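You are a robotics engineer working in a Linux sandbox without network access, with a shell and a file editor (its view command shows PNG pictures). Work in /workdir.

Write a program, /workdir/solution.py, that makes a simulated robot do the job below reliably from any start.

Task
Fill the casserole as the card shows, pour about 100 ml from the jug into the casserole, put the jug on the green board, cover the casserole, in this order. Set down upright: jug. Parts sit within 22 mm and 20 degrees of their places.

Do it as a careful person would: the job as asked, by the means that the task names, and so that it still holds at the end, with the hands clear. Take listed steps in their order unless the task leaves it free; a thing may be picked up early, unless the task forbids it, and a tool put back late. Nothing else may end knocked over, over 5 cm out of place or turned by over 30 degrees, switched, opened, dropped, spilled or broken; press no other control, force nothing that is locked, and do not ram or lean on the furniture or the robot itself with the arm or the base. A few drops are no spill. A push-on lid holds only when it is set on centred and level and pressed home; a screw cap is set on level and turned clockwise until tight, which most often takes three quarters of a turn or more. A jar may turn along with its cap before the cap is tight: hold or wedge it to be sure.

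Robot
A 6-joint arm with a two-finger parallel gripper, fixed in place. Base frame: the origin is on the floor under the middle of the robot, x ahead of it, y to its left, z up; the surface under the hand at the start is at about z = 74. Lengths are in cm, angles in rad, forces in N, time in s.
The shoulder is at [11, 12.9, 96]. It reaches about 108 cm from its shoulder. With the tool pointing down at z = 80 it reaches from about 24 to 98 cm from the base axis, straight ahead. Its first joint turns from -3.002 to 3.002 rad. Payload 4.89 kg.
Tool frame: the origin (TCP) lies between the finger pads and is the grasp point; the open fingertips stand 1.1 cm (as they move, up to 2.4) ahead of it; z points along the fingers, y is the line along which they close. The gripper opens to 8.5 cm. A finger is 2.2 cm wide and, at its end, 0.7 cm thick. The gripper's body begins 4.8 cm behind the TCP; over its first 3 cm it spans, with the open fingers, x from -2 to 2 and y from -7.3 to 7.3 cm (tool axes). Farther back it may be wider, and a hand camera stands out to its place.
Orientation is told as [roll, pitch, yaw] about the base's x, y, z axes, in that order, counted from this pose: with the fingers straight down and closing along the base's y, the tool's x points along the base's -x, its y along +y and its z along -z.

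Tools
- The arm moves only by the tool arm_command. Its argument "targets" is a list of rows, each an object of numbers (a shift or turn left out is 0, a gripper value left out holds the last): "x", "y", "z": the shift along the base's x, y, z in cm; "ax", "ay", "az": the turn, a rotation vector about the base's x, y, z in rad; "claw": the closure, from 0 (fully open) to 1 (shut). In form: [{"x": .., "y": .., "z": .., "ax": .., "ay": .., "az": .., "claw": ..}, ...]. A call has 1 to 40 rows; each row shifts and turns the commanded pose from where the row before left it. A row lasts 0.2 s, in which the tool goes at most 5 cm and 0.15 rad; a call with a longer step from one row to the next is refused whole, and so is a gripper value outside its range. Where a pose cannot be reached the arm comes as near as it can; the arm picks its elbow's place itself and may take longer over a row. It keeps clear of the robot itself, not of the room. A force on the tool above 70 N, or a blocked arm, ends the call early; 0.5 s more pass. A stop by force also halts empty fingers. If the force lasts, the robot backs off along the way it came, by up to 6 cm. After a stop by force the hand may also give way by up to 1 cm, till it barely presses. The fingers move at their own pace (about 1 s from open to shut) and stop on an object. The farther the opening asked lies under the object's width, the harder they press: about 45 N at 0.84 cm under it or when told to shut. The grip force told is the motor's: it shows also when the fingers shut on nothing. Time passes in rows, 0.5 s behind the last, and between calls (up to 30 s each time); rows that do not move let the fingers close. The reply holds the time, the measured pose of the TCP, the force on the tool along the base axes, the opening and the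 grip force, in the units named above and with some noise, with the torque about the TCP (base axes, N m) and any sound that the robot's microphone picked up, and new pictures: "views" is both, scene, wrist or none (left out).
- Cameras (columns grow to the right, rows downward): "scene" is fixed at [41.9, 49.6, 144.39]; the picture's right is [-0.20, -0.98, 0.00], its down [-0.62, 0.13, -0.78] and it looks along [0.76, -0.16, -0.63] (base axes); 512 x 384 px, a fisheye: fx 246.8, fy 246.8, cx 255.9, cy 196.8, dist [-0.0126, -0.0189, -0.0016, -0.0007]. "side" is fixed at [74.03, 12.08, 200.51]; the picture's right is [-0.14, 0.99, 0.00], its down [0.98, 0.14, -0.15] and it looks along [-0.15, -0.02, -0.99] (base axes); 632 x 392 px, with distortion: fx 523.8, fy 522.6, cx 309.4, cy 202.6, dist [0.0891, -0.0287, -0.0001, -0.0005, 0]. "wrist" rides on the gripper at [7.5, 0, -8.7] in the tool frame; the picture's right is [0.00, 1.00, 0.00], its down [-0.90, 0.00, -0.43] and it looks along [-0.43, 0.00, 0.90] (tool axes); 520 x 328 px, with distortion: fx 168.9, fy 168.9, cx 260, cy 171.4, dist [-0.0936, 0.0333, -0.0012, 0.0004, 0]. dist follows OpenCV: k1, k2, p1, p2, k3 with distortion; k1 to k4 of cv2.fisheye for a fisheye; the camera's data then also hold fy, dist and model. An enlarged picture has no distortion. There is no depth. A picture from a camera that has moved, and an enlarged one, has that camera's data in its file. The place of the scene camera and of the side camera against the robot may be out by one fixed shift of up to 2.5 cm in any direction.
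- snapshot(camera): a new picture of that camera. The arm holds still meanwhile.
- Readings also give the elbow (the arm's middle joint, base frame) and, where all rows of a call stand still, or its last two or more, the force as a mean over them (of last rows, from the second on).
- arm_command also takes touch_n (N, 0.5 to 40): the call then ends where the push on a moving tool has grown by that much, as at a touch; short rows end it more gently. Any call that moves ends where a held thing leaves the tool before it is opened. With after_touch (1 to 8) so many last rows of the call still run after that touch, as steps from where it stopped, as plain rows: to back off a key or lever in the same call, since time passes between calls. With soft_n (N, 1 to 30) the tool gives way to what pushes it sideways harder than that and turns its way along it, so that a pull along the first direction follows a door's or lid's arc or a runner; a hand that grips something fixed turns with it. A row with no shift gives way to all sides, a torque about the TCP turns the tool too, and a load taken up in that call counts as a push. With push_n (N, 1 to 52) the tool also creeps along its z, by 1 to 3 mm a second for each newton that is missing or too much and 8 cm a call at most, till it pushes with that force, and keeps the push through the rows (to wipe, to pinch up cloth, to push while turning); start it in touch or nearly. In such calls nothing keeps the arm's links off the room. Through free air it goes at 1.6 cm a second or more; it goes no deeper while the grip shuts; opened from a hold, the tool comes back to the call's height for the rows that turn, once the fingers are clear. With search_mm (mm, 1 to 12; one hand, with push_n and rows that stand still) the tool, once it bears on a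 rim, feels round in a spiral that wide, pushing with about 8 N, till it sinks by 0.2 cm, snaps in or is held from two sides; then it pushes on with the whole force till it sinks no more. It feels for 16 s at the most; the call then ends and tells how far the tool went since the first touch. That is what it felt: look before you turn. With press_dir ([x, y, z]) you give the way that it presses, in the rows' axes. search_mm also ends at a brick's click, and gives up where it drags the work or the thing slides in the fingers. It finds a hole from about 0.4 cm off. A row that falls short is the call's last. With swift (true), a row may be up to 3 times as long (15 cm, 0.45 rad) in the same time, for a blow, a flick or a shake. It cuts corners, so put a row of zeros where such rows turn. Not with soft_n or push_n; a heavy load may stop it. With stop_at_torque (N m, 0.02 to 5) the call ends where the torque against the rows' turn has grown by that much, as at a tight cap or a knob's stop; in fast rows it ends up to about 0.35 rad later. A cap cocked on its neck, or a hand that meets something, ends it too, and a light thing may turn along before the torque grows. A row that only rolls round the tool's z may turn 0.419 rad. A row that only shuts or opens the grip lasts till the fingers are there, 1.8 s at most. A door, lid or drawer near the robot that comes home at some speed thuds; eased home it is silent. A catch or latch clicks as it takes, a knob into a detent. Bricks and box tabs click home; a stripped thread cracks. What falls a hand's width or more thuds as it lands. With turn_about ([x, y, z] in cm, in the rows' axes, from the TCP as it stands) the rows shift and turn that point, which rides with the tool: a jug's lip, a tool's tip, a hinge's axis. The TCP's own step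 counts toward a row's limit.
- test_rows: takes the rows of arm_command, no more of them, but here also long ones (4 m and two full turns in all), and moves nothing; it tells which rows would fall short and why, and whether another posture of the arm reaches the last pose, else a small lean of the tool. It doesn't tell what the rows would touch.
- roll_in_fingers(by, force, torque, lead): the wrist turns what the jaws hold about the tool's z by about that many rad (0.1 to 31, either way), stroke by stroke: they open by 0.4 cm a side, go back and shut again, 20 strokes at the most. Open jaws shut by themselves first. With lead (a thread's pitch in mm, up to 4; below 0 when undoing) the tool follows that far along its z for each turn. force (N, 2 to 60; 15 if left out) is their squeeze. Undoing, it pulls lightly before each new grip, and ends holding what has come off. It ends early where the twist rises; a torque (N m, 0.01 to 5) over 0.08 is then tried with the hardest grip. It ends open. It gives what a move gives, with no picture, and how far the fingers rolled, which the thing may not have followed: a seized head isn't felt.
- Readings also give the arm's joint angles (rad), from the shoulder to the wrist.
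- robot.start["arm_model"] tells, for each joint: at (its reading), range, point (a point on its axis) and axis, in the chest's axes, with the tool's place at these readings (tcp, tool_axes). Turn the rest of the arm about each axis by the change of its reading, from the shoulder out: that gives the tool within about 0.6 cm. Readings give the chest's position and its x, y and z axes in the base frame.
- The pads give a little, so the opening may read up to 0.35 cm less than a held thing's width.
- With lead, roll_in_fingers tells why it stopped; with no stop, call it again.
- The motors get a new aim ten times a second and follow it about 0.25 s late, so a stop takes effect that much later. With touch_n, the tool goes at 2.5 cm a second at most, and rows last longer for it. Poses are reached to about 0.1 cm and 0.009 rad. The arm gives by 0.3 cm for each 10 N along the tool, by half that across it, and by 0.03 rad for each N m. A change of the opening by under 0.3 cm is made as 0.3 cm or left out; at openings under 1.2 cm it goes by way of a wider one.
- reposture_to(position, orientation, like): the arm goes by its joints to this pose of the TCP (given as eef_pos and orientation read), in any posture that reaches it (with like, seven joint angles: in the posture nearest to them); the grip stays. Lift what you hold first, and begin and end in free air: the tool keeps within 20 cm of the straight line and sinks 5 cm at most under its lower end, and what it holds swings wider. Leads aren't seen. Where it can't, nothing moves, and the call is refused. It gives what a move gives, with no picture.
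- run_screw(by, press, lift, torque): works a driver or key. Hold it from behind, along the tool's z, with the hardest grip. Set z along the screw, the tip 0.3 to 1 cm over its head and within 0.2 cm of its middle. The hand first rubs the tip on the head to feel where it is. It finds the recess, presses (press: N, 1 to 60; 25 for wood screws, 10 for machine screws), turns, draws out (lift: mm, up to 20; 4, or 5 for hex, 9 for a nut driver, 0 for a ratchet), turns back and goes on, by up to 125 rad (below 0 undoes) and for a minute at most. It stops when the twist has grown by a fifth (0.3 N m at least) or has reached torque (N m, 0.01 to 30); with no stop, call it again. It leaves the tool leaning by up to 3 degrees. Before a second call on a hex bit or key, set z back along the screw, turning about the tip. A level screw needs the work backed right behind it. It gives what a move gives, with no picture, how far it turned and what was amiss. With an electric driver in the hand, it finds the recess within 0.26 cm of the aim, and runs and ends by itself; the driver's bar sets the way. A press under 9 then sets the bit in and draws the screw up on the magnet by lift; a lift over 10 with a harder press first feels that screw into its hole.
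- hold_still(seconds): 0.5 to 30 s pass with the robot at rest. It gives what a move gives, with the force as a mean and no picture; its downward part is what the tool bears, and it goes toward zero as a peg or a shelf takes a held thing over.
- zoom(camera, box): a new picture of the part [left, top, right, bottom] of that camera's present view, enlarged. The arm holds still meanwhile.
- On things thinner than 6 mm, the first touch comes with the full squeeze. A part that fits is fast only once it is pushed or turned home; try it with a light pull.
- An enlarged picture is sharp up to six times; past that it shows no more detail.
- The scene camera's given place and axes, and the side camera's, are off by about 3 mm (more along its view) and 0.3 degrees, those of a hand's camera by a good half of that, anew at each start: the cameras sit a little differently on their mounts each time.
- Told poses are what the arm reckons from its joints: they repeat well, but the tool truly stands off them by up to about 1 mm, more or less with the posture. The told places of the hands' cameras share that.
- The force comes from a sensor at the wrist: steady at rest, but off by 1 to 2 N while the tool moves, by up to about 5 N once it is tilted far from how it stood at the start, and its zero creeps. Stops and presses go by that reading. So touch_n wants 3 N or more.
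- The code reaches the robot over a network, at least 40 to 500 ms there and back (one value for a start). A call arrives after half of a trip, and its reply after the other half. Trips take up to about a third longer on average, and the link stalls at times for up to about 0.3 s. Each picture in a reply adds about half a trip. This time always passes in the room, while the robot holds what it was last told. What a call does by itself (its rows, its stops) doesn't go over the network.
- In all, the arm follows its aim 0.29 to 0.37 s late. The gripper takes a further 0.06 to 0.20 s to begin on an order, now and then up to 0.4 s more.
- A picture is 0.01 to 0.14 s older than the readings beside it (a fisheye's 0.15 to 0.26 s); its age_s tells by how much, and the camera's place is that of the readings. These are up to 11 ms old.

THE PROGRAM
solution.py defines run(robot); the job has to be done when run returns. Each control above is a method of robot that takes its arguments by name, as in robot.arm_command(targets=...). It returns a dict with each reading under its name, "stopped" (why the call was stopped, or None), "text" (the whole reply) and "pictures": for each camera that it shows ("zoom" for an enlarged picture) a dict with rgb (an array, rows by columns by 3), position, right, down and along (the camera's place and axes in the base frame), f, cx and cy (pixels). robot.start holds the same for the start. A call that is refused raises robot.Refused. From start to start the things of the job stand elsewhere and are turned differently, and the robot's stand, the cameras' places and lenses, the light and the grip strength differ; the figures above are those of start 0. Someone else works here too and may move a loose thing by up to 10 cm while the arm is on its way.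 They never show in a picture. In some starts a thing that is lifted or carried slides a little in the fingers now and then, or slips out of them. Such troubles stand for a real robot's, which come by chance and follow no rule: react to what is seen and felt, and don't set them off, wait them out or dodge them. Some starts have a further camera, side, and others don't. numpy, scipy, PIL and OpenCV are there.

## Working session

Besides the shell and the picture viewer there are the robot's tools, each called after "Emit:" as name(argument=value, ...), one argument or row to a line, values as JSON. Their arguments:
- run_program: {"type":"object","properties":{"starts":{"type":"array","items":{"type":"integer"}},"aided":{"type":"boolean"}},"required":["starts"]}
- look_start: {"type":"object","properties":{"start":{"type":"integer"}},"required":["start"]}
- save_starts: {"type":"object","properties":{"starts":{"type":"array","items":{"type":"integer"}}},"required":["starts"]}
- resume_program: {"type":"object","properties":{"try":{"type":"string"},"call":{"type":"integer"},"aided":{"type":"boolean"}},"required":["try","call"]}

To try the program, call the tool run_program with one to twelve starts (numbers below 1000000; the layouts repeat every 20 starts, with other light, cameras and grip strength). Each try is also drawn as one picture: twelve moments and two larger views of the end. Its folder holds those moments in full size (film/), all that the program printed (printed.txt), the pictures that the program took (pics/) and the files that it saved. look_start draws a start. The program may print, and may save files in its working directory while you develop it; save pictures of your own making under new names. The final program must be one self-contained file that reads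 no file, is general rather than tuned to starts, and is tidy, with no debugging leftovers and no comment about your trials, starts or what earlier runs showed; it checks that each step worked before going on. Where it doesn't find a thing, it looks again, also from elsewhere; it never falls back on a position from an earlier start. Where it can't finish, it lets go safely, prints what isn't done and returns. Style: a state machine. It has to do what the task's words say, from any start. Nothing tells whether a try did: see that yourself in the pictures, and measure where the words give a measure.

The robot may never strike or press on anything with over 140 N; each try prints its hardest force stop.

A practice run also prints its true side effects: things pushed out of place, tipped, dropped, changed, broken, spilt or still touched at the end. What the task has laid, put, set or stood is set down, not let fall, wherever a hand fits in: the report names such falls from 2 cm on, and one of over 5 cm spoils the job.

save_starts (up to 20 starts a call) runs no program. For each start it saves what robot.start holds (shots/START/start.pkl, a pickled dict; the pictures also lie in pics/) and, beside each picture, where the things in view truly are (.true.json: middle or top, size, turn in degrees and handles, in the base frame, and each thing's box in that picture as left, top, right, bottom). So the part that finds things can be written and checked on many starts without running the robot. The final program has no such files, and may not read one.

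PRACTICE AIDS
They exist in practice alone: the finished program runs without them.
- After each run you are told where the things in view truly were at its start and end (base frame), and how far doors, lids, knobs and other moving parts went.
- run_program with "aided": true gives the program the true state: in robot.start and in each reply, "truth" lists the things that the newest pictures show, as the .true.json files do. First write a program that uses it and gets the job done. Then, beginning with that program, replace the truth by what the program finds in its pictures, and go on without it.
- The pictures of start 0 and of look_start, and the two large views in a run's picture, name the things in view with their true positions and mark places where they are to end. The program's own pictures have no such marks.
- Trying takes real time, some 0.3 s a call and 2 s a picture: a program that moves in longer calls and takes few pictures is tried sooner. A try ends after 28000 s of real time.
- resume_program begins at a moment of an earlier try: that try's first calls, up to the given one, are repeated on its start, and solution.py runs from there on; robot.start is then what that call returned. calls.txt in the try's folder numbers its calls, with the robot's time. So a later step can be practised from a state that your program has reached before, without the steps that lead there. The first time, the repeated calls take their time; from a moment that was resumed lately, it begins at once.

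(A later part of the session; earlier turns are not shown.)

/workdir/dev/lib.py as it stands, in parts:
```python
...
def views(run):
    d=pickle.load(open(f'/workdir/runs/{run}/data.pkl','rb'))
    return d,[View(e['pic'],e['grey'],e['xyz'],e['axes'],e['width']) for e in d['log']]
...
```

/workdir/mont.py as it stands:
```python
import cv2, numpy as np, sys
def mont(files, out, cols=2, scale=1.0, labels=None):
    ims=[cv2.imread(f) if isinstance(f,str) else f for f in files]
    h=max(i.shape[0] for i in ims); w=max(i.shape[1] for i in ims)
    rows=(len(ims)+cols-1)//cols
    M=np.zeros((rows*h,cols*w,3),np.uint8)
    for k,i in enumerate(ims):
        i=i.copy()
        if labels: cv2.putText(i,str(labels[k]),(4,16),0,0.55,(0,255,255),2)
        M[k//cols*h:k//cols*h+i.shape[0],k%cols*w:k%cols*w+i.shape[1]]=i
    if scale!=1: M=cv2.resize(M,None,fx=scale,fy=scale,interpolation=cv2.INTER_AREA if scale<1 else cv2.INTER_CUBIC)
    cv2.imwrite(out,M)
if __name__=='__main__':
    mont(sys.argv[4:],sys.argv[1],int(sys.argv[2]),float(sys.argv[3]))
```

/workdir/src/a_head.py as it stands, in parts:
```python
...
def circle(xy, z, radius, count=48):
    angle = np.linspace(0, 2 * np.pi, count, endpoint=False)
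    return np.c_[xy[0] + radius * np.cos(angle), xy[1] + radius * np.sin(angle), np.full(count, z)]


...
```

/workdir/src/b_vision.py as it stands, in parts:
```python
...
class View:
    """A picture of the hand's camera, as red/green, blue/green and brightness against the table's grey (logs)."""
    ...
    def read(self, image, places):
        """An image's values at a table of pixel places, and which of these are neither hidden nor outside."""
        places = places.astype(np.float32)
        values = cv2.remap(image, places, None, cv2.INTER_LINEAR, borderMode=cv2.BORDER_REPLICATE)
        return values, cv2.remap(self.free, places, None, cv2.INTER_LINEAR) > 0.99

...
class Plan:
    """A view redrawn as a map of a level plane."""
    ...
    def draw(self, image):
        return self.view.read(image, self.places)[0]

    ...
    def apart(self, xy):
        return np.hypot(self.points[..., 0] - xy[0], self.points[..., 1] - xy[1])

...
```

```bash
cd /workdir && cat > dev/t17.py <<'E'
exec(open('dev/lib.py').read())
ims=[];labs=[]
for run in ['010_start%d'%k for k in (4,5,6,8,9,11)]:
    d,vs=views(run); L=d['log']; acc=None
    for i,e in enumerate(L[:8]+[e for e in L if e['by']=='lookouts']):
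        if e['by'] not in('lookouts','find_casserole','survey_board','find_card') : continue
        v=View(e['pic'],e['grey'],e['xyz'],e['axes'],e['width']); pl=Plan(v,(55,-22),74,85,0.34); im=pl.draw(v.camera['rgb'])
        if acc is None: acc=np.zeros_like(im); best=np.full(im.shape[:2],1e9)
        dist=np.where(pl.seen,pl.apart(v.eye),1e9); m=dist<best; acc[m]=im[m]; best[m]=dist[m]
    cv2.circle(acc,(int((6-55+85)/.34),int((22+85)/.34)),8,(255,0,0),-1)
    ims.append(np.rot90(acc[::-1],1)[...,::-1].copy()); labs.append(run)
mont(ims,'v/a.png',3,1,labels=labs)
E
python dev/t17.py
```

```text
(no output)
```

View /workdir/v/a.png

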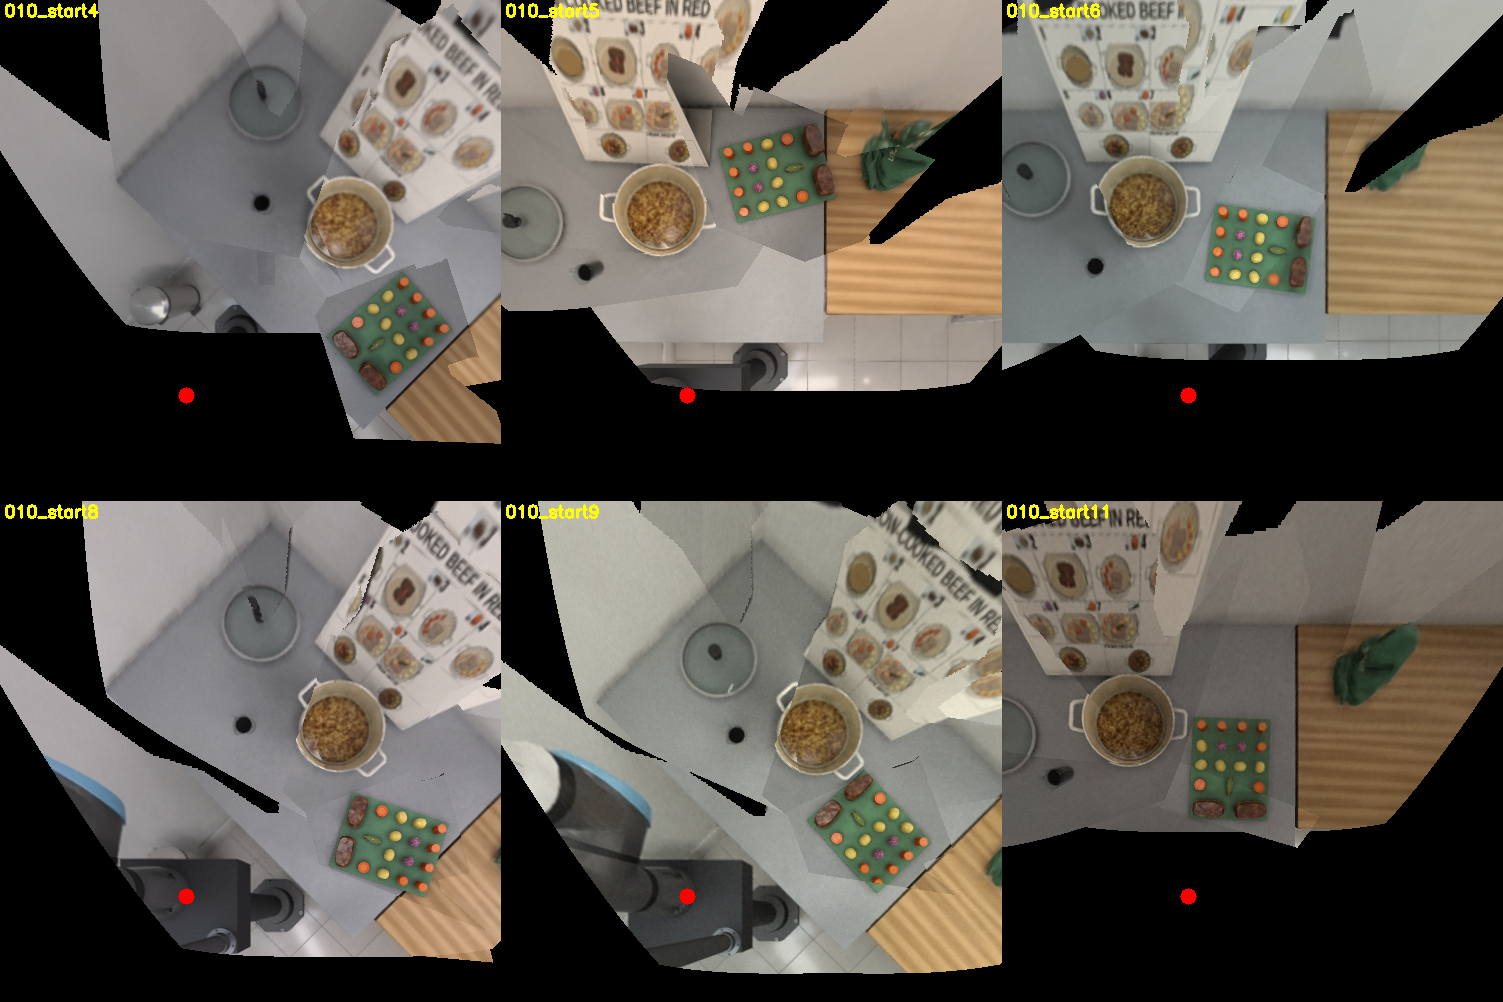

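```bash
cd /workdir && cat > dev/t18.py <<'E'
exec(open('dev/lib.py').read())
ims=[];labs=[]
for run in ['009_start1','010_start7','010_start4']:
    d,vs=views(run); L=d['log']
    idx=[i for i,e in enumerate(L) if e['by'] in('read_held_jug','check_jug')]
    idx=[idx[0]-2]+idx[:2]+idx[-2:]
    for i in idx:
        im=vs[i].camera['rgb'][...,::-1]; ims.append(im[:,105:415].copy()); labs.append('%s %d'%(run[-6:],i))
mont(ims,'v/a.png',5,1,labels=labs)
E
python dev/t18.py
```

```text
(no output)
```

View /workdir/v/a.png

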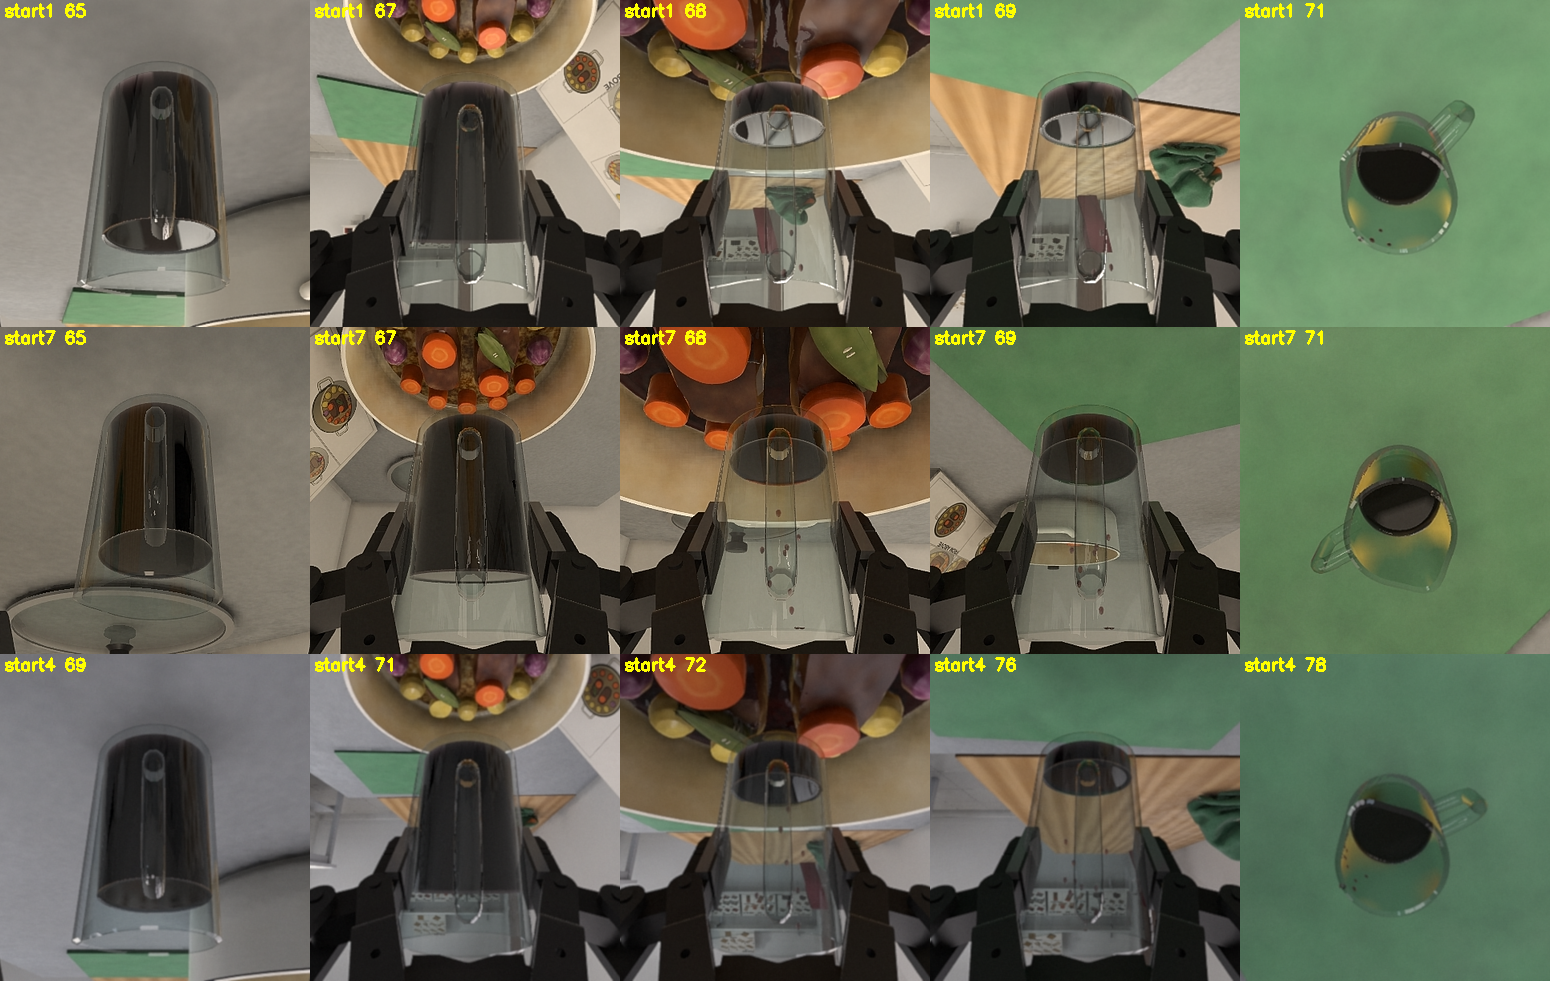

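```bash
cd /workdir && ls -la . src dev runs | head -120 && cat mk.sh && cat src/a_head.py
```

```text
.:
total 128
drwxr-xr-x 10 agent agent  4096 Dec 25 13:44 .
drwxr-xr-x 22 root  root   4096 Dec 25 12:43 ..
drwxr-xr-x  2 agent agent  4096 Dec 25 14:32 __pycache__
drwxr-xr-x  2 agent agent  4096 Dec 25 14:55 dev
-rwxr-xr-x  1 agent agent   216 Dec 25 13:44 mk.sh
-rw-r--r--  1 agent agent   729 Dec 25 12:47 mont.py
drwxr-xr-x  2 agent agent  4096 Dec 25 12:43 pics
drwxr-xr-x 35 agent agent  4096 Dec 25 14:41 runs
drwxr-xr-x 22 agent agent  4096 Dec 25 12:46 shots
-rw-r--r--  1 agent agent 74863 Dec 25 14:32 solution.py
drwxr-xr-x  2 agent agent  4096 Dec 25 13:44 src
drwxr-xr-x  3 agent agent  4096 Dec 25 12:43 start0
drwxr-xr-x  2 agent agent  4096 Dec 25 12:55 v

dev:
total 128
drwxr-xr-x  2 agent agent 4096 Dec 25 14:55 .
drwxr-xr-x 10 agent agent 4096 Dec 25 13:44 ..
-rw-r--r--  1 agent agent 1653 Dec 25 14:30 an.py
-rw-r--r--  1 agent agent 2371 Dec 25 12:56 base.py
-rw-r--r--  1 agent agent 1114 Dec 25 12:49 e1.py
-rw-r--r--  1 agent agent 1437 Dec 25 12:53 e2.py
-rw-r--r--  1 agent agent 3549 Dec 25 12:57 e3.py
-rw-r--r--  1 agent agent 3368 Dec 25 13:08 e4.py
-rw-r--r--  1 agent agent 2046 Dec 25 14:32 lib.py
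-rw-r--r--  1 agent agent 1305 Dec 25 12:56 t1.py
-rw-r--r--  1 agent agent  652 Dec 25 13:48 t10.py
-rw-r--r--  1 agent agent  568 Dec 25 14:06 t11.py
-rw-r--r--  1 agent agent  543 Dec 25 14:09 t12.py
-rw-r--r--  1 agent agent 1558 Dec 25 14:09 t13.py
-rw-r--r--  1 agent agent 2197 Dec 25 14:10 t14.py
-rw-r--r--  1 agent agent  535 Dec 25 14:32 t15.py
-rw-r--r--  1 agent agent  768 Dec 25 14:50 t16.py
-rw-r--r--  1 agent agent  788 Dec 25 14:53 t17.py
-rw-r--r--  1 agent agent  411 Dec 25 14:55 t18.py
-rw-r--r--  1 agent agent 2338 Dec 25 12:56 t2.py
-rw-r--r--  1 agent agent 1731 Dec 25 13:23 t3.py
-rw-r--r--  1 agent agent  651 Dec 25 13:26 t4.py
-rw-r--r--  1 agent agent 1309 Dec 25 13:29 t5.py
-rw-r--r--  1 agent agent  924 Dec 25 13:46 t6.py
-rw-r--r--  1 agent agent 1670 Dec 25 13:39 t7.py
-rw-r--r--  1 agent agent 1830 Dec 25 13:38 t8.py
-rw-r--r--  1 agent agent  937 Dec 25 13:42 t9.py
-rw-r--r--  1 agent agent 3085 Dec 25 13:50 tail.py
-rw-r--r--  1 agent agent  253 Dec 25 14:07 tr.py
-rw-r--r--  1 agent agent  334 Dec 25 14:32 x_firm.py
-rw-r--r--  1 agent agent   82 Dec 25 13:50 x_nofill.py
-rw-r--r--  1 agent agent  182 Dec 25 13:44 x_survey.py

runs:
total 140
drwxr-xr-x 35 agent agent 4096 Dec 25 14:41 .
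drwxr-xr-x 10 agent agent 4096 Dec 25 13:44 ..
drwxr-xr-x  4 agent agent 4096 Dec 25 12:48 002_start4
drwxr-xr-x  4 agent agent 4096 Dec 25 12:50 003_start0
drwxr-xr-x  4 agent agent 4096 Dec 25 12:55 004_start0
drwxr-xr-x  4 agent agent 4096 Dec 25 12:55 004_start1
drwxr-xr-x  4 agent agent 4096 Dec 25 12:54 004_start2
drwxr-xr-x  4 agent agent 4096 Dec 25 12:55 004_start3
drwxr-xr-x  4 agent agent 4096 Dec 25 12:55 004_start4
drwxr-xr-x  4 agent agent 4096 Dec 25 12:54 004_start5
drwxr-xr-x  4 agent agent 4096 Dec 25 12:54 004_start6
drwxr-xr-x  4 agent agent 4096 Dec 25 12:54 004_start7
drwxr-xr-x  4 agent agent 4096 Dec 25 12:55 004_start8
drwxr-xr-x  4 agent agent 4096 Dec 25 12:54 004_start9
drwxr-xr-x  4 agent agent 4096 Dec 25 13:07 005_start0
drwxr-xr-x  4 agent agent 4096 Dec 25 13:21 006_start0
drwxr-xr-x  4 agent agent 4096 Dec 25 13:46 007_start0
drwxr-xr-x  4 agent agent 4096 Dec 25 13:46 007_start8
drwxr-xr-x  4 agent agent 4096 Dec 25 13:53 008_start1
drwxr-xr-x  4 agent agent 4096 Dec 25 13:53 008_start2
drwxr-xr-x  4 agent agent 4096 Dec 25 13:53 008_start7
drwxr-xr-x  4 agent agent 4096 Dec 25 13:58 009_start0
drwxr-xr-x  4 agent agent 4096 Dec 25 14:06 009_start1
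drwxr-xr-x  4 agent agent 4096 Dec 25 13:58 009_start2
drwxr-xr-x  4 agent agent 4096 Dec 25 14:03 009_start3
drwxr-xr-x  4 agent agent 4096 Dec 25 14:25 010_start10
drwxr-xr-x  4 agent agent 4096 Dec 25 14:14 010_start11
drwxr-xr-x  4 agent agent 4096 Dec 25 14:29 010_start4
drwxr-xr-x  4 agent agent 4096 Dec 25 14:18 010_start5
drwxr-xr-x  4 agent agent 4096 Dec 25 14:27 010_start6
drwxr-xr-x  4 agent agent 4096 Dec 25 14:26 010_start7
drwxr-xr-x  4 agent agent 4096 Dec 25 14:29 010_start8
drwxr-xr-x  4 agent agent 4096 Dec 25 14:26 010_start9
drwxr-xr-x  4 agent agent 4096 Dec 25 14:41 011_start4
drwxr-xr-x  4 agent agent 4096 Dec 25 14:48 012_start3

src:
total 84
drwxr-xr-x  2 agent agent  4096 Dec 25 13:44 .
drwxr-xr-x 10 agent agent  4096 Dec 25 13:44 ..
-rw-r--r--  1 agent agent  8127 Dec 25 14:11 a_head.py
-rw-r--r--  1 agent agent 23118 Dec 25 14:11 b_vision.py
-rw-r--r--  1 agent agent 10345 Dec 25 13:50 c_motion.py
-rw-r--r--  1 agent agent 29854 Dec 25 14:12 d_job.py
#!/bin/bash
# mk.sh [final | extra dev file]
cd /workdir
if [ "$1" = final ]; then cat src/*.py > solution.py; else cat src/*.py dev/tail.py $1 > solution.py; fi
python -m py_compile solution.py && wc -l solution.py
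"""Fill the casserole as the card shows, pour in 100 ml, put the jug on the board and put the lid on.

A state machine that works from the hand's camera, the wrist force and the grip width.
Lengths are in cm, angles in rad, volumes in ml.
"""
import itertools
from collections import Counter, namedtuple
from operator import itemgetter

import cv2
import numpy as np
from scipy.ndimage import gaussian_filter1d
from scipy.spatial.transform import Rotation

# ---------------------------------------------------------------- the things and the recipe

TABLE_GUESS = 74.0
BOARD_SIZE, BOARD_TOP = (31.5, 25.0), 0.8
POT_FLOOR, POT_HEIGHT, POT_INNER, POT_OUTER, POT_HANDLE = 0.53, 8.5, 12.45, 13.0, 17.2
CARD_WIDTH, CARD_HEIGHT, CARD_LEAN = 42.0, 29.7, np.radians(30)
LID_OUTER, LID_INNER, LID_RING, LID_SKIRT = 13.1, 12.0, 1.05, 0.6
KNOB_RADIUS, KNOB_UNDER, KNOB_TOP = 2.0, 4.5, 5.7
JUG_OUTER, JUG_BORE, JUG_FLOOR, JUG_HEIGHT, JUG_SPOUT, JUG_HANDLE = 2.75, 2.43, 0.5, 9.0, 3.5, 5.35
POUR_ML, MOST_TILT = 100.0, np.radians(92)
JUG_GRIP = 5.6
RELEASE = 0.6

# A colour against the table's grey: hue and its spread (degrees), least chroma, range of chroma times brightness.
Colour = namedtuple('Colour', 'hue spread chroma vivid', defaults=((-1, 9),))
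GREEN, WARM = Colour(-139, 17, .24), Colour(-58, 40, .13)
ORANGE = Colour(-39, 17, .52, (.22, 9))

# half: half length and width; profile: (height, scale) of its sections; square: their superellipse power;
# tips: the fingertips' height over its foot when it is taken; squeeze: how far under its width the grip is set.
Kind = namedtuple('Kind', 'name half profile square colour tips squeeze oriented')
BEEF = Kind('beef joint', (5.0, 2.5), ((0, .9), (.9, 1), (2.8, 1), (3.8, .86)), 3.6,
            Colour(-27, 21, .15, (.02, .4)), 1.2, .6, True)
CHUNK = Kind('carrot chunk', (1.47, 1.47), ((0, 1), (2.8, .92)), 2, ORANGE, .5, .42, False)
POTATO = Kind('potato half', (1.92, 1.62), ((0, .97), (.5, 1), (1.1, .97), (1.7, .85), (2.2, .52), (2.5, .2)), 2.25,
              Colour(-79, 9, .42, (.1, 9)), .25, .49, True)
SHALLOT = Kind('shallot', (1.53, 1.53), ((0, .45), (.5, .83), (1, .95), (1.5, 1), (2.1, .96), (2.7, .62), (3.3, .18)), 2,
               Colour(26, 25, .28, (.02, 9)), .5, .43, False)
ROUND = Kind('carrot round', (1.83, 1.83), ((0, 1), (1.2, .98)), 2, ORANGE, .25, .42, False)
HERB = Kind('herb bundle', (3.2, .85), ((0, .9), (.9, 1)), 3, Colour(-99, 13, .25, (.02, 9)), .25, .35, True)
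KINDS = (BEEF, CHUNK, POTATO, SHALLOT, ROUND, HERB)

# A place in the casserole as the card's plan has it: x to the right handle, y towards the card.
Place = namedtuple('Place', 'kind x y rise yaw')


def ring(kind, degrees):
    angle = np.radians(degrees)
    return Place(kind, 8.9 * np.cos(angle), 8.9 * np.sin(angle), 0.0, angle)


RECIPE = ([Place(BEEF, 0.0, y, 0.0, 0.0) for y in (3.3, -3.3)]
          + [ring(CHUNK, degrees) for degrees in (120, 150, 180, 210, 240)]
          + [ring(POTATO, degrees) for degrees in (60, 30, 0, -30, -60)]
          + [ring(SHALLOT, degrees) for degrees in (90, 270)]
          + [Place(ROUND, 2.2, 3.15, 3.8, 0.0), Place(ROUND, -2.3, -3.15, 3.8, np.radians(40)),
             Place(HERB, 1.9, -3.15, 3.8, np.radians(40))])

# A thing as it was seen: where it stands, the height of its foot, its turn and how well it was seen (0 to 1).
Spot = namedtuple('Spot', 'xy z yaw quality')
Piece = namedtuple('Piece', 'kind xy z yaw quality')
# The TCP's place and the hand's heading; with the fingers down, pitch tips them forward and roll to the left.
Pose = namedtuple('Pose', 'xyz yaw pitch roll', defaults=(0.0, 0.0))


class Unfinished(Exception):
    """A step cannot be completed."""


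class Disturbed(Exception):
    """A step did not go as planned; the job takes stock and tries again."""


# ---------------------------------------------------------------- geometry

UP = np.array([0.0, 0.0, 1.0])
FINGERS_DOWN = np.diag([-1.0, 1.0, -1.0])


def turn(vector):
    return Rotation.from_rotvec(vector).as_matrix()


def heading(angle):
    return np.array([np.cos(angle), np.sin(angle), 0.0])


def bearing(vector):
    return float(np.arctan2(vector[1], vector[0]))


def wrap(angle, period=2 * np.pi):
    return (angle + period / 2) % period - period / 2


def at(xy, z):
    return np.array([xy[0], xy[1], z], float)


def distance(a, b):
    return float(np.hypot(a[0] - b[0], a[1] - b[1]))


def tool_axes(pose):
    return Rotation.from_euler('ZXY', [pose.yaw, pose.roll, -pose.pitch]).as_matrix() @ FINGERS_DOWN


def shifted(pose, shift):
    return pose._replace(xyz=pose.xyz + shift)


def between(first, last, part):
    return Pose(*[a + (b - a) * part for a, b in zip(first, last)])


def circle(xy, z, radius, count=48):
    angle = np.linspace(0, 2 * np.pi, count, endpoint=False)
    return np.c_[xy[0] + radius * np.cos(angle), xy[1] + radius * np.sin(angle), np.full(count, z)]


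def name_of(place):
    return f'the {place.kind.name} for place {RECIPE.index(place) + 1}'


def height(kind):
    return kind.profile[-1][0]


def piece_points(kind, xy, z, yaw, size=1.0):
    """Points on the surface of a piece that stands upright."""
    unit = circle((0, 0), 0, 1, 32)[:, :2]
    section = np.sign(unit) * np.abs(unit) ** (2 / kind.square) * kind.half
    points = np.vstack([np.c_[section * scale, np.full(len(section), rise)] for rise, scale in kind.profile])
    return size * points @ turn(yaw * UP).T + at(xy, z)


def block_gap(points, xy, low, high, half, yaw=0.0, corner=None):
    """How far points lie outside an upright block with rounded corners; below zero within it."""
    corner = half[1] if corner is None else corner
    flat = np.abs((points[..., :2] - xy) @ turn(yaw * UP)[:2, :2]) - np.array(half) + corner
    aside = np.linalg.norm(np.maximum(flat, 0), axis=-1) + np.minimum(flat.max(-1), 0) - corner
    return corner_gap(aside, np.maximum(low - points[..., 2], points[..., 2] - high))


def corner_gap(aside, above):
    return np.hypot(np.maximum(aside, 0), np.maximum(above, 0)) + np.minimum(np.maximum(aside, above), 0)


def piece_gap(piece, points):
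    kind = piece.kind
    return block_gap(points, piece.xy, piece.z, piece.z + height(kind), kind.half, piece.yaw, min(kind.half[1], 1.9))


def card_corners(xy, z, yaw):
    """The card's corners, from the middle of its lower edge and the direction in which it is read."""
    across = heading(yaw + np.pi / 2) * CARD_WIDTH / 2
    rise = CARD_HEIGHT * (heading(yaw) * np.sin(CARD_LEAN) + UP * np.cos(CARD_LEAN))
    return at(xy, z) + np.array([across, -across, rise - across, rise + across])


def fingertip(width):
    """How far the fingertips stand ahead of the TCP; they swing forward as they close."""
    return 1.1 + 0.925 * (np.sqrt(5.715 ** 2 - (width / 2 - 0.49) ** 2) - 4.304)


def finger_balls(width):
    """One finger as balls (x, y, z, radius) in the tool frame."""
    half, tip = width / 2, fingertip(width)
    pad = [(x, half + .35, tip - back, .35) for x in (-.75, 0, .75) for back in (.35, 1.2, 2.2, 3.3)]
    links = [(0, half + .7, tip - 1.9, .55), (0, half + .9, tip - 3.4, .7), (0, 4.6 + .15 * width, -8.2, 1.1)]
    for x in (-.7, .7):
        links += [(x, half + .9, tip - 4.6, .8), (x, half + 2.3, tip - 5.2, .8), (x, half + 2.5, tip - 7, .8)]
    return np.array(pad + links)


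def hand_balls(width):
    """The whole hand with its camera and the wrist as balls in the tool frame."""
    finger = finger_balls(width)
    body = [(0, 0, -9.8, 3.8), (0, 0, -13, 4), (0, 0, -18, 4.6), (0, 0, -24, 5.5), (7.8, 0, -9.6, 2.5)]
    return np.vstack([finger, finger * [1, -1, 1, 1], body])



def jug_holds(tilt):
    """How much stays in the jug at a tilt."""
    across = np.linspace(-1, 1, 201)
    depths = np.maximum(JUG_HEIGHT - JUG_FLOOR - (across + 1) * JUG_BORE * np.tan(min(tilt, 1.57)), 0)
    return np.pi * JUG_BORE ** 2 * np.average(depths, weights=np.sqrt(1 - across ** 2))


def tilt_for(ml):
    """The tilt at which so much stays in the jug."""
    tilts = np.linspace(np.pi / 2, 0, 181)
    return MOST_TILT if ml < 1 else float(np.interp(ml, [jug_holds(tilt) for tilt in tilts], tilts))
```

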